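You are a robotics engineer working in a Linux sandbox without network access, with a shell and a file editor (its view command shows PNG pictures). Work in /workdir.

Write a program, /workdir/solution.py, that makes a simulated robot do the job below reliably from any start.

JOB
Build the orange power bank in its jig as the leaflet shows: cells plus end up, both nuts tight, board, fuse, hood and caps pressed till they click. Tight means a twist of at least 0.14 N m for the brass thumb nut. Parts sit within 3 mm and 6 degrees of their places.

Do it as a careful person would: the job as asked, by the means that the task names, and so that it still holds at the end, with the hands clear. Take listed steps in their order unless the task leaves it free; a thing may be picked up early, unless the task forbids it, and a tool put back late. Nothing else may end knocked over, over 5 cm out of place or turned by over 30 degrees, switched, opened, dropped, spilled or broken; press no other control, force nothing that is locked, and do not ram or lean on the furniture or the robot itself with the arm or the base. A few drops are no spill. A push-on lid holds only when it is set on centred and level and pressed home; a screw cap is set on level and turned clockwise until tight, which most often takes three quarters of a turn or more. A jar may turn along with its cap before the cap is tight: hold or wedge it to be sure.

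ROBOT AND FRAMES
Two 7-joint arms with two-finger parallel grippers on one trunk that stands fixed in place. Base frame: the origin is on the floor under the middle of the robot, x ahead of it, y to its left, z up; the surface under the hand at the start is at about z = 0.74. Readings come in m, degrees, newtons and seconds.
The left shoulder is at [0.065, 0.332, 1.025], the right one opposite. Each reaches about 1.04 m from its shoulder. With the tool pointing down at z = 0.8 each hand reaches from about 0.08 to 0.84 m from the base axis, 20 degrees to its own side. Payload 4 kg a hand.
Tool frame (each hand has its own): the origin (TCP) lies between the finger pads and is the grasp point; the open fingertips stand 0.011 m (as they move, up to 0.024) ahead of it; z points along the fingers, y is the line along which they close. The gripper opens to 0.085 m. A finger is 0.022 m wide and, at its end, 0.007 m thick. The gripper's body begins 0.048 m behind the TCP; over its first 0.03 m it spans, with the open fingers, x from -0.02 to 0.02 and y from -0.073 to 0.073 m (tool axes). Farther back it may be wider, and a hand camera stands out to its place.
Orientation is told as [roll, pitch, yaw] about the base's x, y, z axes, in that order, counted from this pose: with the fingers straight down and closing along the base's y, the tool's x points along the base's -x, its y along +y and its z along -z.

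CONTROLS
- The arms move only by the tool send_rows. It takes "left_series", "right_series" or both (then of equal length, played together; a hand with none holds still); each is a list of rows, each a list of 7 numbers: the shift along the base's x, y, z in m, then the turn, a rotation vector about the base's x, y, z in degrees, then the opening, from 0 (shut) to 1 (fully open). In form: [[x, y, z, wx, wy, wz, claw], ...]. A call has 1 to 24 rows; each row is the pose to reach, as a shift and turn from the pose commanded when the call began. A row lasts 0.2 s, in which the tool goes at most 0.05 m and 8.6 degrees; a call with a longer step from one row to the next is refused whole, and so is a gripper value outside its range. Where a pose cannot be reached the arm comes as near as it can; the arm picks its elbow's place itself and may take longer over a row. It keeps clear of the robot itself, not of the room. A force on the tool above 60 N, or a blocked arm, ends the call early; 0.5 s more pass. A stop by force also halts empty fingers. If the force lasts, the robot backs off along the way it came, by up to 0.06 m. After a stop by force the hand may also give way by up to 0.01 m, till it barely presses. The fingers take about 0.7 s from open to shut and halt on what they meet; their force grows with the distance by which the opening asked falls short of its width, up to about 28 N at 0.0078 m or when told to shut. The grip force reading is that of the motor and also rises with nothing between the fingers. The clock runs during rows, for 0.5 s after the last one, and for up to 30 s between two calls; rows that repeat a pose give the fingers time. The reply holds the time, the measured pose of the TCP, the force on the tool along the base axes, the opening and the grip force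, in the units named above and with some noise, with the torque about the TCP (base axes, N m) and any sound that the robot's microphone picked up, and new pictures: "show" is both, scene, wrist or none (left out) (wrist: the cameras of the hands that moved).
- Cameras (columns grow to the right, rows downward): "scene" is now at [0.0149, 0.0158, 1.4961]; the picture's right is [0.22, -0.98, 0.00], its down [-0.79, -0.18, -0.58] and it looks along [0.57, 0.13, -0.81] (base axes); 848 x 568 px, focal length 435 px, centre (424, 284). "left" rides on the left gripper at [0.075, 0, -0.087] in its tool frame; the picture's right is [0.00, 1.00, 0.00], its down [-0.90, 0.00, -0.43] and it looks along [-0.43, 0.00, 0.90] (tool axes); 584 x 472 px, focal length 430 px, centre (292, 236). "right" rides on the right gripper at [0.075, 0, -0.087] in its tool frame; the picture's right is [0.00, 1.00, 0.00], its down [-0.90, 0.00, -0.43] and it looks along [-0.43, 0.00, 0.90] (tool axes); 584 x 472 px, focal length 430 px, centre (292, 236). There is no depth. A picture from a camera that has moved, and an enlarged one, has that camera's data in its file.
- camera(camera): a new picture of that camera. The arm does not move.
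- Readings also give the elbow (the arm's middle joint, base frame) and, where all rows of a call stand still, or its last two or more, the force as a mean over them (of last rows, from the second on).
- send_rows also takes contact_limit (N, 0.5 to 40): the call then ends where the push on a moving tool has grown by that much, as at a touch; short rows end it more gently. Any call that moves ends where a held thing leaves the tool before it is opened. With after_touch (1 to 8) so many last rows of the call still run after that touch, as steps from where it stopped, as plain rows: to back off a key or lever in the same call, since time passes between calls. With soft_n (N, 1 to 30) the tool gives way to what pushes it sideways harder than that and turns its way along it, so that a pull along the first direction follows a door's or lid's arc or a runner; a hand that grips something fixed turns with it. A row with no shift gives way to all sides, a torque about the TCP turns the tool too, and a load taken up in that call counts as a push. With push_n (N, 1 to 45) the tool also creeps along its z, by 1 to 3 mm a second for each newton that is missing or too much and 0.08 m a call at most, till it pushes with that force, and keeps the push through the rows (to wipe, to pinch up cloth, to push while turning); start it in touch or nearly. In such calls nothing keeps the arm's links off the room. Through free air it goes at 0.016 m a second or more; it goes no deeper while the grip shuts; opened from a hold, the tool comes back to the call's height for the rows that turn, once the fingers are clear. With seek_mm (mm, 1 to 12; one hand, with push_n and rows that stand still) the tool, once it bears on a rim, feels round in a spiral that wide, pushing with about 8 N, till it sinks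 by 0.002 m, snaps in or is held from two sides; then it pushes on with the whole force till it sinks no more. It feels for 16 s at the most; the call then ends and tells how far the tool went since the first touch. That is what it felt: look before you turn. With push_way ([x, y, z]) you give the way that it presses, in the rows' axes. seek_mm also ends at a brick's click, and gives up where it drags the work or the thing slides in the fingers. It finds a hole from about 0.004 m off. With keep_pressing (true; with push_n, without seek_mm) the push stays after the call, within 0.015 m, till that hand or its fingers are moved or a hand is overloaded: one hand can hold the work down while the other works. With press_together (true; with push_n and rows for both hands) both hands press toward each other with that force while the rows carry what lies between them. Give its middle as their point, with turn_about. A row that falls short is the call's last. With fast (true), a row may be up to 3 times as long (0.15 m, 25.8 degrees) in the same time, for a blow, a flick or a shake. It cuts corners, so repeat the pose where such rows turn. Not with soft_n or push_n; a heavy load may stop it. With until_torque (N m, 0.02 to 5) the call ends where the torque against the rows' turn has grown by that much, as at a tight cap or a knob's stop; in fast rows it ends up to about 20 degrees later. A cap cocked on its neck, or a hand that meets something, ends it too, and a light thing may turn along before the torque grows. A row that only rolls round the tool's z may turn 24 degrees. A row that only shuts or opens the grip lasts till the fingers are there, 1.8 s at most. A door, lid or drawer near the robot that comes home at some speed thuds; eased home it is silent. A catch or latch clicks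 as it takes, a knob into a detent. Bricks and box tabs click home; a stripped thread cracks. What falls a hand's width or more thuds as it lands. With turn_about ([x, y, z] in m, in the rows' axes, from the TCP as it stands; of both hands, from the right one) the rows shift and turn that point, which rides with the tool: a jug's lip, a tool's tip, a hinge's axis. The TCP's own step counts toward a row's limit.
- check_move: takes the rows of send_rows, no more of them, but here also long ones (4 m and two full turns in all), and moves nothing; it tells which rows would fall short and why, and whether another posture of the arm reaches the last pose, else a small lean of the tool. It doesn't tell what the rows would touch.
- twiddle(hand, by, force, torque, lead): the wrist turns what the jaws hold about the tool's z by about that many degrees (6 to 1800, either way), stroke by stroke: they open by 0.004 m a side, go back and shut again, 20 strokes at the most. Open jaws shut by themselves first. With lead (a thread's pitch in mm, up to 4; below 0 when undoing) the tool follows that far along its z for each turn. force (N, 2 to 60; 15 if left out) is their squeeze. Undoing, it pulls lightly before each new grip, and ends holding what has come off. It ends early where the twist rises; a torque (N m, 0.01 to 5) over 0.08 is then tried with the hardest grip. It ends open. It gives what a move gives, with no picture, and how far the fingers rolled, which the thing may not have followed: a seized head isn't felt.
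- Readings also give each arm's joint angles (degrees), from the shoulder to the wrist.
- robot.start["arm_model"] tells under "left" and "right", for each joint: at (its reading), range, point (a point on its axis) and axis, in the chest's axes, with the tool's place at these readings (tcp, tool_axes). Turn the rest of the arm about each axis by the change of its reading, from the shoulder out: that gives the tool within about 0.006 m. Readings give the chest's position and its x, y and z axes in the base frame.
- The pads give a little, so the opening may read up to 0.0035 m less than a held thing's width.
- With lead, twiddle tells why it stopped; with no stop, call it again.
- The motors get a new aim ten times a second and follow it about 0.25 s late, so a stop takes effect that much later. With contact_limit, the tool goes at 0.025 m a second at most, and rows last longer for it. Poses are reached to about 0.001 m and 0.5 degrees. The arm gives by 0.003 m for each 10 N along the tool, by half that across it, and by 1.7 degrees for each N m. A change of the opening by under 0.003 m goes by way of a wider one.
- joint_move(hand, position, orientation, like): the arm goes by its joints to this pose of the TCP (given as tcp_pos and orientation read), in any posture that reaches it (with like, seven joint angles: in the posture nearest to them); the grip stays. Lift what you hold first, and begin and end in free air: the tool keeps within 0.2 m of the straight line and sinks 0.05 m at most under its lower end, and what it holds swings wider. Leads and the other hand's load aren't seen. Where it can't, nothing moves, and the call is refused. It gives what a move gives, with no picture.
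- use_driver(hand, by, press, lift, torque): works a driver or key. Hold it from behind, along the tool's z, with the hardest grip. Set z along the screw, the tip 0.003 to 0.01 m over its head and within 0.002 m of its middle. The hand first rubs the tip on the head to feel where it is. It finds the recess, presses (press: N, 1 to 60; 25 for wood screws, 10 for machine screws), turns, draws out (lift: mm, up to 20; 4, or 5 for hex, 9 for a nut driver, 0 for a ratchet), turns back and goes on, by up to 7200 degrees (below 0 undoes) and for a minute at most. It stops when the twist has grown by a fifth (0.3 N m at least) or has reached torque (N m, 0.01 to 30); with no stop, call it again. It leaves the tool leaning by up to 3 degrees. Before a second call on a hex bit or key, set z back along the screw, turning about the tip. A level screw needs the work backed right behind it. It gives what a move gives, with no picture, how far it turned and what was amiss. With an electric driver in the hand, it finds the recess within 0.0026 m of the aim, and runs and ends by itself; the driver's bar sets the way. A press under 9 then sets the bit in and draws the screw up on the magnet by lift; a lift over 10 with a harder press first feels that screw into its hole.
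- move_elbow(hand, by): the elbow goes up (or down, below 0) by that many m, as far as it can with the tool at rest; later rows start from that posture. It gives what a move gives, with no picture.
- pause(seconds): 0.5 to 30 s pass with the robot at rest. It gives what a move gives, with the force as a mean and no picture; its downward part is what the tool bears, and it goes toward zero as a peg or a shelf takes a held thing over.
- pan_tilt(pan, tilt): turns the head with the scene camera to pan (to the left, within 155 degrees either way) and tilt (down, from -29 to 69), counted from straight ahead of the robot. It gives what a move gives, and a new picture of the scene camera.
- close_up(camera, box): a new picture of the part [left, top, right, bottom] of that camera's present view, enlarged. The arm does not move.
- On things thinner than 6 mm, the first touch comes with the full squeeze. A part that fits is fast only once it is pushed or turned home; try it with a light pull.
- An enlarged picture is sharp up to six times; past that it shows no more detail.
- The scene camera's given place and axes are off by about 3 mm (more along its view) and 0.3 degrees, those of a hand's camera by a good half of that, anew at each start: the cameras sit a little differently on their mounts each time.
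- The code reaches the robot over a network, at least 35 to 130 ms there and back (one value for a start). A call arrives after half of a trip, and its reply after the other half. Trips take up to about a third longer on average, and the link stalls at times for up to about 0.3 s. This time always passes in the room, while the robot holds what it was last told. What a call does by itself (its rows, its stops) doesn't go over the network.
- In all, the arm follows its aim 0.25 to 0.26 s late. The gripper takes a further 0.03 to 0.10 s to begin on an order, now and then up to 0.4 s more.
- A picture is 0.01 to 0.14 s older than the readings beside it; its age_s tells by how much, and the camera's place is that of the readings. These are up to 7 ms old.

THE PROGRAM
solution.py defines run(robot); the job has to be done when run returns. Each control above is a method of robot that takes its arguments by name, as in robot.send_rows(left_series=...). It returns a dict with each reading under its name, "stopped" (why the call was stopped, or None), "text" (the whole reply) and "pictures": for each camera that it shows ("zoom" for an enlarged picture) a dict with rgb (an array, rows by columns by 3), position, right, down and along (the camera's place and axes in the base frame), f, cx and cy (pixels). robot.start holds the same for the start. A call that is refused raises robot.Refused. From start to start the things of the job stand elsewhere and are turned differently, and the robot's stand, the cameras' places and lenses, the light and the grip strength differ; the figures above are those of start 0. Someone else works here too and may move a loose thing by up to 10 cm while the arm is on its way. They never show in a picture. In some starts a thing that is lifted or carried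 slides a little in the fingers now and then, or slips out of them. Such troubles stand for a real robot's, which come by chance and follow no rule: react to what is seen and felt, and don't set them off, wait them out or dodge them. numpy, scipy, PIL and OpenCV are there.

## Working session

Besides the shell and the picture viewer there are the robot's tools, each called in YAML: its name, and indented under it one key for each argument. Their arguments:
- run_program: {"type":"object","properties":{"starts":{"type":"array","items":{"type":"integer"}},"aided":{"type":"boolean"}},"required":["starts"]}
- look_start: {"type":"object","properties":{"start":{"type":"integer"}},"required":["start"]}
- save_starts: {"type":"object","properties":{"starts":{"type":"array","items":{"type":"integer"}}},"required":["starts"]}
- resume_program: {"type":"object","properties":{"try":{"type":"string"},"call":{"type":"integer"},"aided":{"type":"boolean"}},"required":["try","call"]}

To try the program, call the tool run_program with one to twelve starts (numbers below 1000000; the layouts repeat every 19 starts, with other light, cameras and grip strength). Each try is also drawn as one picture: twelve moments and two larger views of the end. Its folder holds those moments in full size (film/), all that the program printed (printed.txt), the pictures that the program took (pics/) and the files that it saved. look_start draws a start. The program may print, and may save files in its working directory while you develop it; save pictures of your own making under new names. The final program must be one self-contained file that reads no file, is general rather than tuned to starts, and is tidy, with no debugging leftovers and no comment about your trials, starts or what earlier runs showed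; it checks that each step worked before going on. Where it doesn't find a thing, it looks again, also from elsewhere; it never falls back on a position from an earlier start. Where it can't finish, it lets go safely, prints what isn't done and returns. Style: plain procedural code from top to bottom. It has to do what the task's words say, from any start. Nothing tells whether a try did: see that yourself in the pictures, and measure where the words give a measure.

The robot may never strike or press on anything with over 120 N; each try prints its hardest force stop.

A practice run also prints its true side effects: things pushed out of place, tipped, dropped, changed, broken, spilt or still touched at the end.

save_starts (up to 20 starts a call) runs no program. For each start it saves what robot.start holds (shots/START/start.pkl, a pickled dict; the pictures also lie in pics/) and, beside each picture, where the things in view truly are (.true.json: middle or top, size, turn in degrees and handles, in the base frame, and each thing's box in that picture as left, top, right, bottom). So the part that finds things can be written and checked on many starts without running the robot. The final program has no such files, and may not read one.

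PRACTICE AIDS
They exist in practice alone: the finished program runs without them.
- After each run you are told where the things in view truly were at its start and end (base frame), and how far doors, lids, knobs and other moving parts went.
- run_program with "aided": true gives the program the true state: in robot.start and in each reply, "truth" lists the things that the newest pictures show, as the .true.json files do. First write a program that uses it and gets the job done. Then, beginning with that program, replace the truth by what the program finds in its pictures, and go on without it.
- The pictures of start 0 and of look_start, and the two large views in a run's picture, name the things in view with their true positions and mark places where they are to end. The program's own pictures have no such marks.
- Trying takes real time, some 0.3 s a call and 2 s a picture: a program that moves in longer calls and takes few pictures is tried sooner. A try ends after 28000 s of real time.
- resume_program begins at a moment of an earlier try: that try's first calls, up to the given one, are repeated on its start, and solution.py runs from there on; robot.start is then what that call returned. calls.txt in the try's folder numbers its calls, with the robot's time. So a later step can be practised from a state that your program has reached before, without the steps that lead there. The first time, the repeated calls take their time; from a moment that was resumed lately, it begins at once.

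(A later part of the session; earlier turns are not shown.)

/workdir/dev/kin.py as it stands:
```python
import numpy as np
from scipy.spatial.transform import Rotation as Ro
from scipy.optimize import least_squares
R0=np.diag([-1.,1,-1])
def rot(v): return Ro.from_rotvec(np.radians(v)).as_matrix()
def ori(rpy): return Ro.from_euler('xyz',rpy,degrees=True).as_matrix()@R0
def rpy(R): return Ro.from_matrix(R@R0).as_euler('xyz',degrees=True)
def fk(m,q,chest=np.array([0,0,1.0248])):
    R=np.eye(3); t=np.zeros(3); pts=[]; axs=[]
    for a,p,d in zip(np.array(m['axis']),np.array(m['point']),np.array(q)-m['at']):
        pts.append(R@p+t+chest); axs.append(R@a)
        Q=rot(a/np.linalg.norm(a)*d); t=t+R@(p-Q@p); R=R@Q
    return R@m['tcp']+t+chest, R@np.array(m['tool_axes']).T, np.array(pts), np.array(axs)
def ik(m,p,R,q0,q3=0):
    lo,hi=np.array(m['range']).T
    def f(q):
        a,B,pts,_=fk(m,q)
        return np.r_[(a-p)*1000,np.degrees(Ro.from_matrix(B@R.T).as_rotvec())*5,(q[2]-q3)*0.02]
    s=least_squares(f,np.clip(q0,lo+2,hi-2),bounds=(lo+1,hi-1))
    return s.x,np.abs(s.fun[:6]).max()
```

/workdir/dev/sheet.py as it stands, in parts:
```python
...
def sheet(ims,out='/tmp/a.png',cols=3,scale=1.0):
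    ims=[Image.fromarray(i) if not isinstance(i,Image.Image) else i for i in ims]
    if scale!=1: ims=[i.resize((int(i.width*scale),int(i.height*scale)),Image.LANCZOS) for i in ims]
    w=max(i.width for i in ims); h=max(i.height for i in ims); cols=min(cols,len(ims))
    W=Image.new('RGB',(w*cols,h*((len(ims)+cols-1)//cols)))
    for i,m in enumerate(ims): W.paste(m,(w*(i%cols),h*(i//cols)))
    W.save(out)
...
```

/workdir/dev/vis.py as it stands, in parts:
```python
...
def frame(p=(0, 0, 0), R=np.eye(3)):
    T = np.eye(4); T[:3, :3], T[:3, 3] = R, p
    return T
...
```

```bash
cd /workdir; cat solution.py; cat dev/vis.py
```

```text
import sys,os,pickle,time; sys.path.insert(0,'/workdir/dev')
from mot import *
np.set_printoptions(precision=1,suppress=True,linewidth=200)
OUT={}
def keep(name,r,cam,hand=None):
    p=dict(r['pictures'][cam]); p['truth']=r.get('truth'); p['hand']=hand
    p['rgb']=cv2.imencode('.png',p['rgb'])[1]
    if hand: p['tcp']=tcp(hand); p['op']=S['reply'][hand+'_opening']*1000
    OUT[name]=p; return r
def look(hand,name,X,size=None):
    if size is None: return keep(name,S['robot'].camera(camera=hand),hand,hand)
    pic=dict(T=tcp(hand)@MOUNT,f=430.,c=np.array([292,236.])); u,v=project(pic,X); b=np.clip(430*size/2/np.linalg.norm(X-pic['T'][:3,3]),40,235); a=b*584/472
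    u=np.clip(u,a,584-a); v=np.clip(v,b,472-b)
    return keep(name,S['robot'].close_up(camera=hand,box=[float(u-a),float(v-b),float(u+a),float(v+b)]),'zoom',hand)
def aim(hand,X,d,options):
    x,y,_=X-shoulder(hand); az=np.degrees(np.arctan2(y,x))
    for extra,dt,ds in sorted([(e,t,s) for e in(0,10,20,30,40) for t in(0,-45,-90) for s in(0,15)],key=lambda a:a[0]-a[1]/2+a[2]):
      for tw,out,side in options:
        R=pointing(az+180+tw+dt,turn(UP*az)@[side+ds,-out-extra,0]); T=viewpoint(X,d,R)
        pts=apply(T,[[97,25,-70],[97,-25,-70],[0,80,-40],[0,-80,-40],[0,0,25],[0,0,-310]])
        if reachable(hand,T) and (pts[:,1]<S['wall']-np.array([15,15,15,15,15,70])).all() and (pts[:,0]-(pts[:,2]-740)*.577<S['back']-15).all(): return T
def run(robot):
    t0=time.time(); S.update(robot=robot,reply=robot.start,grip=dict(left=85,right=85),wall=495,back=778,table=740)
    note(robot.joint_move(hand='right',position=[.3,-.42,1.02],orientation=[0,0,160],like=[-20,0,0,115,0,65,0]))
    A=tcp('left'); move('left',frame([330,270,1030],A[:3,:3]))
    note(robot.joint_move(hand='left',position=[.27,.3,1.02],orientation=[0,0,170],like=[8,-10,0,120,0,70,0])); print('parked',S['reply']['time_s'],S['reply']['left_joint angles'],S['reply']['right_joint angles'])
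    r=keep('scene',note(robot.pan_tilt(pan=15,tilt=54)),'scene'); p=OUT['scene']; w=p['f']*.44; h=w*p['cy']/p['cx']
    cells=np.array([t['centre'] for t in robot.start['truth']+r['truth'] if 'teal' in t['name'] and t['foot_top_z'][0]>.742])*1000
    dx,dy=np.round((cells[:,:2].min(0)-[644,270])/50)*50; print('offset',dx,dy); S['wall']+=dy; S['back']+=dx
    keep('scene_zoom',robot.close_up(camera='scene',box=[p['cx']-w,p['cy']-h,p['cx']+w,p['cy']+h]),'zoom')
    JIG=frame([540.4+dx,155.2+dy,740],turn([0,0,-90])); X=apply(JIG,[0,0,48]); OUT['jig']=JIG
    for k,(tw,lean,shift) in enumerate(((180,0,70),(180,0,-70),(90,25,0),(270,10,0))):
        R=pointing(tw)@turn([0,lean,0]); T=viewpoint(X+[0,shift,0],200,R); print('cal',k,reachable('left',T)); travel('left',T); look('left',f'cal{k}',X,150)
    things={}
    for k,(x,y) in enumerate(((-210,-110),(-210,130),(0,130),(210,130),(210,-110),(0,-110))):
        X=apply(JIG,[x,y,0]); T=aim('left',X,330,[(0,10 if y<0 else 25,0)]); travel('left',T); r=look('left',f'sweep{k}',X)
        for t in r['truth']:
            if any(n in t['name'] for n in('teal cell','spacer','contact plate','thumb nut','control board','fuse','orange hood','button cap','dust cap')): things[t['name'],tuple(t['centre'])]=t
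    OUT['things']=things=list(things.values()); print('swept',S['reply']['time_s'],len(things))
    for k,t in sorted(enumerate(things),key=lambda a:a[1]['centre'][1]):
        if 'teal' in t['name'] and t['foot_top_z'][0]>.742 and t['tilt']<3: continue
        X=np.array(t['centre'])*1000; size=max(t['size'])*1000+45
        for j,opt in enumerate(([(0,0,0)],[(0,32,0)])):
            T=aim('left',X,250 if size>100 else 220,opt)
            if T is None: print('no view',t['name'],X); continue
            travel('left',T); look('left',f'part{k}_{j}',X,size)
    travel('left',frame([270,300,1020],pointing(170))); X=apply(JIG,[0,0,48])
    for k,(d,o,shift) in enumerate(((200,(0,20,0),(70,-50,0)),(200,(0,20,0),(-70,50,0)),(220,(-80,20,0),(0,0,0)),(220,(80,20,0),(0,0,0)))):
        T=aim('right',X+shift,d,[o])
        if T is None: print('no right view',k); continue
        travel('right',T); look('right',f'rcal{k}',X,170)
    s=int(os.path.basename(os.getcwd()).split('start')[-1]) if 'start' in os.path.basename(os.getcwd()) else None
    pickle.dump(OUT,open('survey.pkl','wb')); print('done',S['reply']['time_s'],os.getcwd(),time.time()-t0)
import cv2
import numpy as np
from scipy.optimize import least_squares
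from scipy.spatial.transform import Rotation

def turn(v):
    return Rotation.from_rotvec(np.radians(v)).as_matrix()
def turn_between(A, B):
    return np.degrees(Rotation.from_matrix(B[:3, :3] @ A[:3, :3].T).as_rotvec())
def frame(p=(0, 0, 0), R=np.eye(3)):
    T = np.eye(4); T[:3, :3], T[:3, 3] = R, p
    return T
def inv(T):
    return frame(-T[:3, :3].T @ T[:3, 3], T[:3, :3].T)
def apply(T, X):
    return np.asarray(X, float) @ T[:3, :3].T + T[:3, 3]
def unit(v):
    return v / (np.linalg.norm(v, axis=-1, keepdims=True) + 1e-12)

KEYS = {"light": (1/3, 1/3, 1/3), "dark": (-1/3, -1/3, -1/3), "teal": (-1, 0.8, 0.2), "red": (1, -0.7, -0.3),
        "blue": (-1, 0, 1), "yellow": (0.5, 0.5, -1), "orange": (1, 0, -1), "bright orange": (1.2, 0.1, -0.3), "bright red": (1.2,-0.3,-0.2), "bright blue":(-0.4,0.1,1.0)}

def disc(d, x=0, y=0, n=24):
    a = np.arange(n) * 2 * np.pi / n
    return np.c_[x + d / 2 * np.cos(a), y + d / 2 * np.sin(a)]
def rect(w, h, x=0, y=0, r=0):
    arc = np.radians([0, 45, 90] if r else [45])
    return np.array([(x + sx * (w / 2 - r) + r * np.cos(a + i * np.pi / 2), y + sy * (h / 2 - r) + r * np.sin(a + i * np.pi / 2))
                     for i, (sx, sy) in enumerate([(1, 1), (-1, 1), (-1, -1), (1, -1)]) for a in arc])

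def make_model(solids, marks=(), step=2.0):
    """solids: (outline, z0, z1, key[, top outline]); marks: (outline, z, key that is higher outside, facing)."""
    rows, hulls, planes = [], [], []
    def add(a, b, n1, n2, key, body, out):
        n = max(1, round(np.linalg.norm(b - a) / step))
        for s in (np.arange(n) + 0.5) / n:
            rows.append((a + s * (b - a), unit(b - a), n1, n2, out, key, body, np.linalg.norm(b - a) / n))
    up = np.array([0., 0, 1])
    for body, (outline, z0, z1, key, *top) in enumerate(solids):
        lo = np.c_[outline, np.full(len(outline), z0)]
        hi = np.c_[top[0] if top else outline, np.full(len(outline), z1)]
        side = unit(np.cross(np.roll(lo, -1, 0) - lo, hi - lo))
        hulls.append(np.r_[lo, hi])
        planes.append((np.r_[side, [up, -up]], np.r_[(side * lo).sum(1), z1, -z0]))
        for i in range(len(lo) if key else 0):
            j = (i + 1) % len(lo)
            add(hi[i], hi[j], side[i], up, key, body, side[i] + up)
            add(lo[i], lo[j], side[i], -up, key, body, side[i] - up)
            add(lo[j], hi[j], side[i], side[j], key, body, side[i] + side[j])
    for outline, z, key, *facing in marks:
        ring = np.c_[outline, np.full(len(outline), z)]
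        n = up * (facing[0] if facing else 1)
        for a, b in zip(ring, np.roll(ring, -1, 0)):
            add(a, b, n, -n, key, -1, np.cross(up, b - a))
    names = "point", "tangent", "n1", "n2", "out", "key", "body", "length"
    model = {name: np.array(column) for name, column in zip(names, zip(*rows))}
    corners = np.vstack(hulls)
    model.update(hulls=hulls, planes=planes, corners=corners, middle=(corners.min(0) + corners.max(0)) / 2)
    return model

def project(pic, X):
    d = apply(inv(pic["T"]), X)
    return d[..., :2] / np.maximum(d[..., 2:], 1) * pic["f"] + pic["c"]
def rays(pic, uv):
    d = (np.asarray(uv, float) - pic["c"]) / pic["f"]
    return unit(np.concatenate([d, np.ones_like(d[..., :1])], -1) @ pic["T"][:3, :3].T)
def on_plane(pic, uv, z):
    r = rays(pic, uv)
    return pic["T"][:3, 3] + r * (z - pic["T"][2, 3]) / r[..., 2:]

def hidden(model, T, X, eye, grow=-0.15):
    X, eye = apply(inv(T), X), apply(inv(T), eye)
    hit = np.zeros(len(X), bool)
    for normals, offsets in model["planes"]:
        gap, rate = offsets + grow - X @ normals.T, (eye - X) @ normals.T
        t = gap / np.where(np.abs(rate) < 1e-9, 1e-9, rate)
        hit |= np.maximum(np.where(rate < 0, t, 0).max(1), 0) < np.where(rate >= 0, t, 1).min(1)
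    return hit

def shade(pic, key):
    if key not in pic:
        pic[key] = cv2.GaussianBlur(np.log(pic["rgb"].astype(np.float32) + 12), (0, 0), 0.8) @ np.float32(KEYS[key])
    return pic[key]
def sample(image, uv):
    uv = (uv - 0.5).astype(np.float32)
    return cv2.remap(image, uv[..., 0], uv[..., 1], cv2.INTER_LINEAR, borderMode=cv2.BORDER_REPLICATE)

def outline_points(model, T, pic, screens=()):
    eye = pic["T"][:3, 3]
    to_eye = unit(apply(inv(T), eye) - model["point"])
    a, b = (to_eye * model["n1"]).sum(1), (to_eye * model["n2"]).sum(1)
    i = np.flatnonzero(np.where(model["body"] < 0, a > 0.3, a * b < 0))
    X = apply(T, model["point"][i])
    uv = project(pic, X)
    ok = (uv > 4).all(1) & (uv < np.array(pic["rgb"].shape[1::-1]) - 4).all(1) & ~hidden(model, T, X, eye)
    for other, where in list(screens) + pic.get("screens", []):
        ok &= ~hidden(other, where, X, eye, 0.7)
    i, X, uv = i[ok], X[ok], uv[ok]
    along = project(pic, X + 0.1 * model["tangent"][i] @ T[:3, :3].T) - uv
    normal = unit(along[:, ::-1] * (1, -1))
    normal *= np.sign((normal * (project(pic, X + 0.1 * model["out"][i] @ T[:3, :3].T) - uv)).sum(1, keepdims=True))
    scale = pic["f"] / apply(inv(pic["T"]), X)[:, 2]
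    return i, X, uv, normal, scale, model["length"][i] * np.linalg.norm(along, axis=1) / (0.1 * scale)

def find_edges(model, T, pic, reach, screens=()):
    i, X, uv, normal, scale, length = outline_points(model, T, pic, screens)
    offset, strength = np.zeros(len(i)), np.zeros(len(i))
    if len(i):
        span = max(reach * scale.mean(), 2.5)
        pitch = max(span / 16, 0.5)
        gap = int(np.ceil(max(1.5, 0.15 * scale.mean()) / pitch))
        steps = np.arange(-round(span / pitch) - gap, round(span / pitch) + gap + 1) * pitch
        for key in set(model["key"][i]):
            k = np.flatnonzero(model["key"][i] == key)
            line = uv[k, None] + steps[:, None] * normal[k, None]
            aside = normal[k, None, ::-1] * (1, -1) * 1.5
            profile = sum(sample(shade(pic, key), line + s * aside) for s in (-1, 0, 1)) / 3
            drop = profile[:, :-2 * gap] - profile[:, 2 * gap:]
            at = steps[gap:-gap]
            best = np.clip(np.argmax(drop * np.exp(-0.7 * (at / span) ** 2), 1), 1, len(at) - 2)
            near = np.clip(best[:, None] + np.arange(-gap, gap + 1), 0, len(at) - 1)
            mass = np.take_along_axis(drop, near, 1)
            strength[k] = mass.max(1)
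            mass = np.maximum(mass - 0.5 * strength[k, None], 1e-6)
            offset[k] = (mass * at[near]).sum(1) / mass.sum(1)
    return dict(i=i, X=X, uv=uv + offset[:, None] * normal, normal=normal, scale=scale, error=offset / scale,
                weight=length * np.clip(strength / 0.12 - 0.4, 0, 1), length=length)
```

```bash
cd /workdir; cat dev/m4.py; cat dev/m3.py; cat dev/meas.py; cat dev/b2.py
```

```text
from meas import *
import sys
C=X6(np.array([-0.4,1.4,2.2,0,-0.15,0.3]))
L=lambda n:P(n,C)
def Z(x,y,z,yaw): return frame([x,y,z],turn([0,0,yaw]))
ims=[]
def go(build,par,T,names,step,fixed=(),**kw):
    STEP[0]=step; pics=[L(n) for n in names]
    m,(T,),_=shapefit(build,par,[T],[pics],fixed=fixed,**kw); ims.extend(draw(m,T,p,.4) for p in pics[:2])
def spacer(Ln,W,H,p,hd,sx,sy,sd):
    return [(rect(Ln,W,r=4),0,H,'light')],[(disc(hd,i*p,j*p),H,'light') for i in(-1.5,-.5,.5,1.5) for j in(-.5,.5)]+[(disc(sd,s*sx,sy),H,'light') for s in(-1,1)]
go(spacer,dict(Ln=132,W=48,H=10,p=24,hd=19.4,sx=57,sy=9,sd=6.4),Z(451,-19,740,-84),['spacer0','spacer1'],2)
def plate(Ln,W,H,sx,sy,sd,gx,gy,gd,gz,cl,cw,cy,cz):
    return [(rect(Ln,W,r=3),0,H,'red'),(rect(cl,cw,0,cy,r=1),H,cz,'dark')]+[(disc(gd,s*gx,gy,6),H,gz,None) for s in(-1,1)],[(disc(sd,s*sx,sy),H,'red') for s in(-1,1)]
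go(plate,dict(Ln=132,W=46,H=1.6,sx=57,sy=9,sd=6.4,gx=34,gy=9,gd=8,gz=9,cl=30,cw=14,cy=-7,cz=9),Z(399,218,740,-175),['plate0','plate1'],2,fixed=('H','gx','gy','gd','gz'))
def board(Ln,W,H,gx,gy,gd,ux,uy,ul,uw,uz,fy,fl,fw,fz,sl,sw,by,bw,bz):
    return [(rect(Ln,W,r=2),0,H,'blue'),(rect(fl,fw,0,fy,r=1),H,fz,'dark'),(rect(bw,bw,0,by,r=1),H,bz,'dark')]+[(rect(ul,uw,s*ux,uy,r=1),H,uz,'light') for s in(-1,1)],[(disc(gd,s*gx,gy),H,'blue') for s in(-1,1)]+[(rect(sl,sw,0,fy),fz,'light')]
go(board,dict(Ln=84,W=40,H=1.6,gx=34,gy=9,gd=5.5,ux=24,uy=-7,ul=15,uw=8,uz=17,fy=12,fl=23,fw=9,fz=7,sl=16,sw=3,by=-7,bw=8,bz=6),Z(564,338,749,-79),['board0','board1'],1.5,fixed=('H',))
def hood(Ln,W,H,ux,uy,ul,uw,bd):
    return [(rect(Ln,W,r=5),0,H,'orange')],[(rect(ul,uw,s*ux,uy),H,'light') for s in(-1,1)]+[(disc(bd,0,uy),H,'light')]
go(hood,dict(Ln=144,W=58,H=63,ux=24,uy=-7,ul=13,uw=6,bd=8.6),Z(682,-2,740,-86),['hood0','hood1'],1.5,fixed=('H',))
def bar(Ln,W,H,x0,x1,x2,x3,fl,fw,bd,ul,uw):
    return [(rect(Ln,W,r=3),0,H,'dark')],[(rect(fl,fw,x0),H,'light'),(disc(bd,x1),H,'light'),(rect(ul,uw,x2),H,'light'),(rect(ul,uw,x3),H,'light')]
go(bar,dict(Ln=160,W=26,H=12,x0=-64,x1=-22,x2=20,x3=64,fl=15,fw=2.4,bd=8,ul=13,uw=5.4),Z(588,-36,740,-90),['bar0','bar1'],1.5,fixed=('H',),reaches=(4,4,3,2,1,.6,.4))
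def fuse(Ln,W,H,bx,bl,bz):
    return [(rect(Ln,W),0,H,'yellow')]+[(rect(bl,1.2,s*bx),-bz,0,None) for s in(-1,1)],[]
go(fuse,dict(Ln=19,W=5.5,H=11,bx=4.6,bl=5,bz=5),frame([476,-94.5,742.8],turn([0,0,-20])@turn([90,0,0])),['fuse0','fuse1'],.7,fixed=('bx','bl','bz'),reaches=(2,2,1,.6,.4))
sheet(ims[::2])
from meas import *
def holes(px,hd):
    return [(rect(1,1),0,1,None)],[(disc(hd,i*px,j*px),45,'light') for i in(-1.5,-.5,.5,1.5) for j in(-.5,.5)]
mj=make_model(*holes(24,19.5))
def solve(pics):
    T=frame([540.5,155,743],turn([0,0,-90])); C=np.zeros(6)
    cam=lambda p,C: {**p,'T':p['T']@X6(C)}
    for reach in (3,2,1.5,1,.7,.5):
        E=[(p,find_edges(mj,T,cam(p,C),reach)) for p in pics]
        def res(x,sep=False):
            r=[(((project(cam(p,C+x[:6]),apply(T@X6(x[6:12]*[1,1,1,0,0,1]),mj['point'][e['i']]))-e['uv'])*e['normal']).sum(1)/e['scale']+x[12])*np.sqrt(e['weight']/e['length']) for p,e in E]
            return r if sep else np.r_[np.concatenate(r),x*.01]
        s=least_squares(res,np.zeros(13),loss='cauchy',f_scale=reach/4); x=s.x; C=C+x[:6]; T=T@X6(x[6:12]*[1,1,1,0,0,1])
    print(C,T[:3,3],round(turn_between(np.eye(4),T)[2],2),x[12:],np.array([np.median(np.abs(r[r!=0])) for r in res(x,True)]).round(3).tolist())
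    return C
C=solve([P(f'cal{i}') for i in range(6)]); solve([P(f'cal{i}') for i in (0,1,3,5)]); solve([P(f'cal{i}') for i in range(6)]+[P(f'jig{i}') for i in range(7)])
np.save('cal0.npy',C)
def tool(n,p,yaw,pts,axis,val):
    pic=P(n); Tt=frame(p,turn([0,0,yaw])@np.diag([-1.,1,-1])); Ti=inv(Tt); e=apply(Ti,pic['T'][:3,3])
    for u,v in pts:
        r=Ti[:3,:3]@rays(pic,[u%584,v%472]); print(n,(u,v),(e+r*(val-e[axis])/r[axis]).round(1))
tool('grip0',[399.3,100.1,930.4],180,[(100,386),(131,326),(173,342),(141,404),(350,324),(401,352),(400,418),(222,400),(362,400),(140,470)],1,12)
tool('grip1',[400.4,99.6,929.7],90,[(720,256),(738,360),(793,340),(805,420),(843,266),(757,170)],0,-12)
tool('tip1',[400.4,99.6,929.7],90,[(50,640),(75,640),(41,838),(8,700),(18,672)],0,-11)
tool('tip4',[400.5,100.1,929.3],90,[(1168-584+261,577),(873,577),(845,773),(810,640),(822,608),(810,760),(735,800)],0,-11)
tool('grip4',[400.5,100.1,929.3],90,[(1335,305),(1400,220)],0,-12)
p=P('../runs/003_start0/pics/004_scene.png') if 0 else None
import g
q=g.load('../runs/003_start0/pics/004_scene.png'); p=P(q)
import glob
z=P(g.load('../runs/003_start0/pics/005_zoom.png'))
print('leaflet bottom',on_plane(z,[79,507],740))
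r=rays(z,[99,29]); e=z['T'][:3,3]; print('top-left',e+r*(on_plane(z,[79,507],740)[1]-e[1])/r[1])
z2=P(g.load('../runs/003_start0/pics/012_zoom.png')); b=on_plane(z2,[508,100],740); print(b); r=rays(z,[781,111]); print('top-right',e+r*(b[1]-e[1])/r[1])
from vis import *
from sheet import D, sheet
np.set_printoptions(precision=2,suppress=True,linewidth=160)
def P(n,fix=np.eye(4)):
    p=D(n) if isinstance(n,str) else n
    R=Rotation.from_matrix(np.c_[p['right'],p['down'],p['along']]).as_matrix()
    return dict(rgb=p['rgb'],T=frame(p['position']*1000,R)@fix,f=p['f'],c=np.array([p['cx'],p['cy']]))
def draw(model,T,pic,reach=None,s=1,screens=()):
    im=cv2.resize(pic['rgb'],None,fx=s,fy=s,interpolation=cv2.INTER_CUBIC).copy()
    i,X,uv,n,sc,l=outline_points(model,T,pic,screens)
    for u in uv: cv2.circle(im,tuple(np.int32((u*s-.5)*16)),16,(255,0,255),-1,cv2.LINE_AA,4)
    if reach:
        e=find_edges(model,T,pic,reach,screens)
        for u,w in zip(e['uv'],e['weight']/e['length']):
            if w>.3: cv2.circle(im,tuple(np.int32((u*s-.5)*16)),12,(0,255,0),-1,cv2.LINE_AA,4)
    return im
def X6(x): return frame(x[:3],turn(x[3:6]))
def shapefit(build,par,poses,pics,cal=False,free=(1,1,1,1,1,1),reaches=(3,2,1,.6,.4),fixed=()):
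    """build(**par)->(solids,marks); poses list of T; pics list of lists"""
    names=[k for k in par if k not in fixed]; par=dict(par); C=np.zeros(7); poses=list(poses); free=np.array(free,float)
    for reach in reaches:
        m=make_model(*build(**par),step=STEP[0]); dP=[]
        for k in names:
            m2=make_model(*build(**{**par,k:par[k]+1e-4}),step=STEP[0])
            if len(m2['point'])!=len(m['point']): m2=make_model(*build(**{**par,k:par[k]-1e-4}),step=STEP[0]); dP.append((m['point']-m2['point'])/1e-4)
            else: dP.append((m2['point']-m['point'])/1e-4)
        dP=np.array(dP).reshape(len(names),len(m['point']),3)
        cam=lambda p,C: {**p,'T':p['T']@X6(C),'f':p['f']*(1+C[6]/100)}
        E=[[find_edges(m,T,cam(p,C),reach) for p in ps] for T,ps in zip(poses,pics)]
        def res(x):
            r=[]; c=C+x[:7]*cal; d=x[7:7+len(names)]
            for j,(T,ps,es) in enumerate(zip(poses,pics,E)):
                T=T@X6(x[7+len(names)+6*j:][:6]*free)
                for p,e in zip(ps,es):
                    uv=project(cam(p,c),apply(T,m['point'][e['i']]+np.tensordot(d,dP[:,e['i']],1)))
                    r.append(((uv-e['uv'])*e['normal']).sum(1)/e['scale']*np.sqrt(e['weight']/e['length']))
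            return np.r_[np.concatenate(r),x*0.02]
        s=least_squares(res,np.zeros(7+len(names)+6*len(poses)),loss='cauchy',f_scale=reach/5); x=s.x
        C=C+x[:7]*cal
        for k,d in zip(names,x[7:]): par[k]+=d
        poses=[T@X6(x[7+len(names)+6*j:][:6]*free) for j,T in enumerate(poses)]
    print({k:round(float(v),2) for k,v in par.items()},'med',np.median(np.abs(s.fun)).round(3))
    for T in poses: print(' pose',T[:3,3],Rotation.from_matrix(T[:3,:3]).as_euler('xyz',degrees=True))
    if cal: print(' cal',C, [np.median(np.abs(e['error'])).round(3) for es in E for e in es])
    return make_model(*build(**par),step=STEP[0]),poses,C
STEP=[2.0]
import sys,pickle; sys.path.insert(0,'/workdir/dev')
from vis import *
import kin
np.set_printoptions(precision=1,suppress=True,linewidth=200)
S={}; DOWN=np.diag([-1.,1,-1])
def note(r):
    if 'left_tcp_pos' in r: S['r']=r
    extra=[l for l in r['text'].split('\n') if not l.startswith(('time_s','left_','right_','chest','head pan')) and 'joints allow' not in l]
    if extra: print('  >',' | '.join(extra)[:420])
    return r
def tcp(h): return frame(np.array(S['r'][h+'_tcp_pos'])*1000,kin.ori(S['r'][h+'_orientation']))
def init(robot,g=None):
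    S['robot']=robot; S['r']=robot.start; S['grip']={h:S['r'][h+'_opening']*1000 if S['r'][h+'_grasp_force']<10 else 0 for h in('left','right')}; S['aim']={h:tcp(h) for h in('left','right')}
def call(h,rows,**kw):
    return note(S['robot'].send_rows(**{h+'_series':[[float(v) for v in x] for x in rows]},**kw))
def go(h,T=None,grip=None,hold=0,step=45,**kw):
    A=tcp(h); keep=T is None; T=A if T is None else T
    d=T[:3,3]-A[:3,3]; w=turn_between(A,T)
    if grip is not None: S['grip'][h]=grip
    n=int(max(1,np.ceil(np.linalg.norm(d)/step),np.ceil(np.linalg.norm(w)/8.4))); k=int(np.ceil(n/(24-hold))); n=int(np.ceil(n/k))
    for j in range(k):
        rows=[[*(d*i/n/k/1000),*(w*i/n/k),min(1,S['grip'][h]/85)] for i in range(1,n+1)]; rows+=[rows[-1]]*hold
        r=call(h,rows,**kw)
        if r['stopped']: break
    if not keep: S['aim'][h]=T.copy()
    return r
def jmove(h,T):
    q,e=kin.ik(S['robot'].start['arm_model'][h] if 'arm_model' in S['robot'].start else pickle.load(open('/workdir/shots/0/start.pkl','rb'))['arm_model'][h],T[:3,3]/1000,T[:3,:3],[0,30,0,90,0,60,0])
    r=note(S['robot'].joint_move(hand=h,position=(T[:3,3]/1000).tolist(),orientation=kin.rpy(T[:3,:3]).tolist(),like=q.tolist())); S['aim'][h]=T.copy(); return r
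def Z(x,y,z,yaw=90,lean=(0,0,0)): return frame([x,y,z],turn(lean)@turn([0,0,yaw])@DOWN)
def up(T,dz): T=T.copy(); T[2,3]+=dz; return T
def tip(w): return -33+np.sqrt(57.5**2-(w/2-5.5)**2)
def st(h='left',n=''):
    r=S['r']; print(n,f"t={r['time_s']} p={tcp(h)[:3,3]} e={tcp(h)[:3,3]-S['aim'][h][:3,3]} o={r[h+'_orientation']} F={r[h+'_force']} T={r[h+'_ft_torque']} op={r[h+'_opening']*1000:.1f} gf={r[h+'_grasp_force']}")
MOUNT=frame([75,0,-87],np.array([[0,1,0],[-.9026,0,-.4305],[-.4305,0,.9026]]).T)
def snap(h,X,size,name=None):
    pic=dict(T=tcp(h)@MOUNT,f=430.,c=np.array([292,236.])); u,v=project(pic,X); a=np.clip(430*size/2/np.linalg.norm(X-pic['T'][:3,3]),48,292); b=a*472/584
    u=np.clip(u,a,584-a); v=np.clip(v,b,472-b)
    r=S['robot'].close_up(camera=h,box=[float(u-a),float(v-b),float(u+a),float(v+b)]); z=dict(r['pictures']['zoom']); z['tcp']=tcp(h); z['op']=S['r'][h+'_opening']*1000
    if name: pickle.dump(z,open(f'/workdir/dev/data/{name}.pkl','wb'))
    return r
def truth(r,*names):
    for t in r.get('truth',[]):
        if any(n in t['name'] for n in names): print('   TRUE',t['name'],t['centre'],t['yaw'],t['tilt'],t['foot_top_z'])
def park():
    jmove('right',Z(270,-300,1050,90)); jmove('left',Z(400,250,1000,90))
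JIG=frame([540.4,155.2,740],turn([0,0,-90.03]))
def J(x,y,z,yaw=90): return Z(*apply(JIG,[x,y,z]),yaw)

def fine(h,T,tol=.4,n=4):
    for i in range(n):
        e=tcp(h)[:3,3]-T[:3,3]
        if np.hypot(*e[:2])<tol and abs(e[2])<1 and np.linalg.norm(turn_between(tcp(h),T))<.35: break
        go(h,T)
    S['aim'][h]=T.copy()
    return i
def grasp(h,G,op,above=75,name=''):
    go(h,up(G,above),grip=op); go(h,up(G,8)); go(h,G,contact_limit=8); fine(h,G,.7,2); go(h,grip=0); st(h,name); go(h,up(G,above)); return inv(G)@up(G,0)
def place(h,P,depth,f=6,above=25):
    go(h,up(P,above)); go(h,up(P,5)); n=fine(h,P); st(h,f'  above{n}')
    r=go(h,up(P,-depth),contact_limit=f); st(h,'  in'); return r

def over(h,T,z):
    A=tcp(h); A[2,3]=max(z,A[2,3]); go(h,A); B=T.copy(); B[2,3]=A[2,3]; go(h,B)
def roll(h,yaw,grip,step=23,hold=0,**kw):
    A=tcp(h); T=Z(0,0,0,yaw); w=turn_between(A,T); n=int(np.ceil(abs(w[2])/step))
    z=A[:3,2]; a=w@z; S['grip'][h]=grip
    rows=[[0,0,0,0,0,0,grip/85]]+[[0,0,0,*(z*a*i/n),grip/85] for i in range(1,n+1)]
    return call(h,rows+[rows[-1]]*hold,**kw)
```

```bash
cd /workdir; cat dev/sheet.py; ls runs; cat runs/023_start19/printed.txt | head -70; cat > dev/sv.py <<'E'
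import pickle,glob,cv2,numpy as np
from vis import *
def load(s):
    f=sorted(glob.glob(f'/workdir/runs/*_start{s}/survey.pkl'))[-1]
    O=pickle.load(open(f,'rb'))
    for k,p in O.items():
        if isinstance(p,dict):
            p['rgb']=cv2.imdecode(p['rgb'],1)
            R=Rotation.from_matrix(np.c_[p['right'],p['down'],p['along']]).as_matrix()
            p['T']=frame(np.array(p['position'])*1000,R); p['c']=np.array([p['cx'],p['cy']])
    return O
E
cd dev; python -c "
from sv import *
from sheet import sheet
O=load(19); print({k:(v['rgb'].shape,round(v['f'])) for k,v in O.items() if isinstance(v,dict)})
for t in O['things']: print(t)
sheet([O[f'sweep{i}']['rgb'] for i in range(6)])
"
```

```text
import pickle,sys
from PIL import Image
def sheet(ims,out='/tmp/a.png',cols=3,scale=1.0):
    ims=[Image.fromarray(i) if not isinstance(i,Image.Image) else i for i in ims]
    if scale!=1: ims=[i.resize((int(i.width*scale),int(i.height*scale)),Image.LANCZOS) for i in ims]
    w=max(i.width for i in ims); h=max(i.height for i in ims); cols=min(cols,len(ims))
    W=Image.new('RGB',(w*cols,h*((len(ims)+cols-1)//cols)))
    for i,m in enumerate(ims): W.paste(m,(w*(i%cols),h*(i//cols)))
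    W.save(out)
def D(n): return pickle.load(open(f'/workdir/dev/data/{n}.pkl','rb'))
if __name__=='__main__':
    sheet([D(n)['rgb'] if '/' not in n else Image.open(n) for n in sys.argv[2:]],sys.argv[1])
002_start1
003_start0
004_start0
004_start1
004_start2
005_start0
006_start0
007_start0
008_start0
009_start0
010_start0
011_start0
012_start0
013_start0
014_start0
015_start0
016_start0
017_start0
018_start0
019_start0
020_start0
021_start0
022_start19
023_start19
023_start20
023_start21
023_start22
parked 16.6 [5.8, -11.3, -1.3, 121.3, -0.5, 70.0, 3.1] [-20.4, -4.9, 0.6, 116.2, -0.1, 68.7, 0.9]
offset 0.0 0.0
cal 0 True
cal 1 True
cal 2 True
   swing left 7.4 131.0 dq [-1.  0. -2.  0.  1. -1. -1.]
cal 3 True
   swing left 12.0 223.0 dq [ 1. -0.  2. -0. -2.  0.  2.]
   swing left 6.8 117.0 dq [-2.  0. -2. -0.  1. -0. -1.]
   swing left 2.0 25.0 dq [-1.  0. -1. -0.  0.  0.  0.]
swept 66.3 16
   swing left 3.3 50.0 dq [-0. -0. -1.  0.  0. -1. -0.]
   swing left 4.0 64.0 dq [-1.  0. -1. -0.  2.  0. -2.]
   swing left 3.6 56.0 dq [-1.  0. -1. -0.  0.  0.  0.]
   swing left 3.7 58.0 dq [ 0. -0.  1.  0. -1. -0.  1.]
   swing left 4.1 66.0 dq [-1. -0. -1.  0. -0. -0.  1.]
no view red contact plate [399. 218. 748.]
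   swing left 3.8 60.0 dq [ 1. -0.  1. -0. -4.  0.  4.]
   swing left 4.5 74.0 dq [ 0. -0.  0.  0. -0. -0.  0.]
   swing left 3.4 59.0 dq [ 2. -0.  2.  0. -1. -1.  1.]
   swing left 4.3 70.0 dq [-1. -0. -1.  0.  0. -0.  0.]
   swing right 3.7 58.0 dq [-0.  0. -0. -0.  0.  0. -0.]
   swing right 4.5 74.0 dq [ 0.  0.  1. -0. -1.  0.  1.]
   swing right 8.5 152.0 dq [-1.  0. -2. -1.  2.  1. -2.]
done 168.1 /workdir/runs/023_start19 169.79658341407776
{'scene': ((568, 848, 3), 346), 'scene_zoom': ((568, 848, 3), 963), 'cal0': ((472, 584, 3), 672), 'cal1': ((472, 584, 3), 677), 'cal2': ((472, 584, 3), 628), 'cal3': ((472, 584, 3), 632), 'sweep0': ((472, 584, 3), 430), 'sweep1': ((472, 584, 3), 430), 'sweep2': ((472, 584, 3), 430), 'sweep3': ((472, 584, 3), 430), 'sweep4': ((472, 584, 3), 430), 'sweep5': ((472, 584, 3), 430), 'part11_0': ((472, 584, 3), 1605), 'part11_1': ((472, 584, 3), 1618), 'part13_0': ((472, 584, 3), 1623), 'part13_1': ((472, 584, 3), 1636), 'part8_0': ((472, 584, 3), 665), 'part8_1': ((472, 584, 3), 667), 'part14_0': ((472, 584, 3), 629), 'part14_1': ((472, 584, 3), 625), 'part10_0': ((472, 584, 3), 1592), 'part10_1': ((472, 584, 3), 1632), 'part15_0': ((472, 584, 3), 1768), 'part15_1': ((472, 584, 3), 1758), 'part9_0': ((472, 584, 3), 676), 'part12_0': ((472, 584, 3), 908), 'part12_1': ((472, 584, 3), 912), 'part4_0': ((472, 584, 3), 1068), 'part4_1': ((472, 584, 3), 1072), 'rcal0': ((472, 584, 3), 610), 'rcal1': ((472, 584, 3), 615), 'rcal2': ((472, 584, 3), 612), 'rcal3': ((472, 584, 3), 608)}
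{'name': 'teal cell', 'centre': [0.686, 0.39, 0.775], 'size': [0.018, 0.018, 0.065], 'yaw': -130.0, 'tilt': 0, 'foot_top_z': [0.743, 0.808]}
{'name': 'teal cell', 'centre': [0.686, 0.35, 0.775], 'size': [0.018, 0.018, 0.065], 'yaw': -93.0, 'tilt': 0, 'foot_top_z': [0.743, 0.808]}
{'name': 'teal cell', 'centre': [0.686, 0.31, 0.775], 'size': [0.018, 0.018, 0.065], 'yaw': -56.0, 'tilt': 0, 'foot_top_z': [0.743, 0.808]}
{'name': 'teal cell', 'centre': [0.686, 0.27, 0.775], 'size': [0.018, 0.018, 0.065], 'yaw': -19.0, 'tilt': 0, 'foot_top_z': [0.743, 0.808]}
{'name': 'teal cell', 'centre': [0.63, 0.439, 0.772], 'size': [0.018, 0.018, 0.065], 'yaw': 158.0, 'tilt': 0, 'foot_top_z': [0.74, 0.805]}
{'name': 'teal cell', 'centre': [0.644, 0.35, 0.775], 'size': [0.018, 0.018, 0.065], 'yaw': 55.0, 'tilt': 0, 'foot_top_z': [0.743, 0.808]}
{'name': 'teal cell', 'centre': [0.644, 0.31, 0.775], 'size': [0.018, 0.018, 0.065], 'yaw': 92.0, 'tilt': 0, 'foot_top_z': [0.743, 0.808]}
{'name': 'teal cell', 'centre': [0.644, 0.27, 0.775], 'size': [0.018, 0.018, 0.065], 'yaw': 129.0, 'tilt': 0, 'foot_top_z': [0.743, 0.808]}
{'name': 'white cell spacer', 'centre': [0.451, -0.019, 0.746], 'size': [0.132, 0.049, 0.011], 'yaw': -84.0, 'tilt': 0, 'foot_top_z': [0.74, 0.751]}
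{'name': 'red contact plate', 'centre': [0.399, 0.218, 0.748], 'size': [0.132, 0.046, 0.016], 'yaw': -175.0, 'tilt': 0, 'foot_top_z': [0.74, 0.755]}
{'name': 'brass thumb nut', 'centre': [0.738, 0.125, 0.745], 'size': [0.02, 0.02, 0.01], 'yaw': 82.0, 'tilt': 0, 'foot_top_z': [0.74, 0.75]}
{'name': 'brass thumb nut', 'centre': [0.642, -0.118, 0.745], 'size': [0.02, 0.02, 0.01], 'yaw': -170.0, 'tilt': 0, 'foot_top_z': [0.74, 0.75]}
{'name': 'blue control board', 'centre': [0.564, 0.338, 0.757], 'size': [0.084, 0.04, 0.017], 'yaw': -79.0, 'tilt': 0, 'foot_top_z': [0.749, 0.766]}
{'name': 'yellow fuse', 'centre': [0.477, -0.097, 0.743], 'size': [0.019, 0.006, 0.016], 'yaw': -20.0, 'tilt': 90, 'foot_top_z': [0.74, 0.745]}
{'name': 'orange hood', 'centre': [0.682, -0.002, 0.771], 'size': [0.144, 0.058, 0.063], 'yaw': -86.0, 'tilt': 0, 'foot_top_z': [0.74, 0.803]}
{'name': 'blue button cap', 'centre': [0.654, 0.14, 0.746], 'size': [0.014, 0.014, 0.011], 'yaw': -62.0, 'tilt': 0, 'foot_top_z': [0.74, 0.751]}
```

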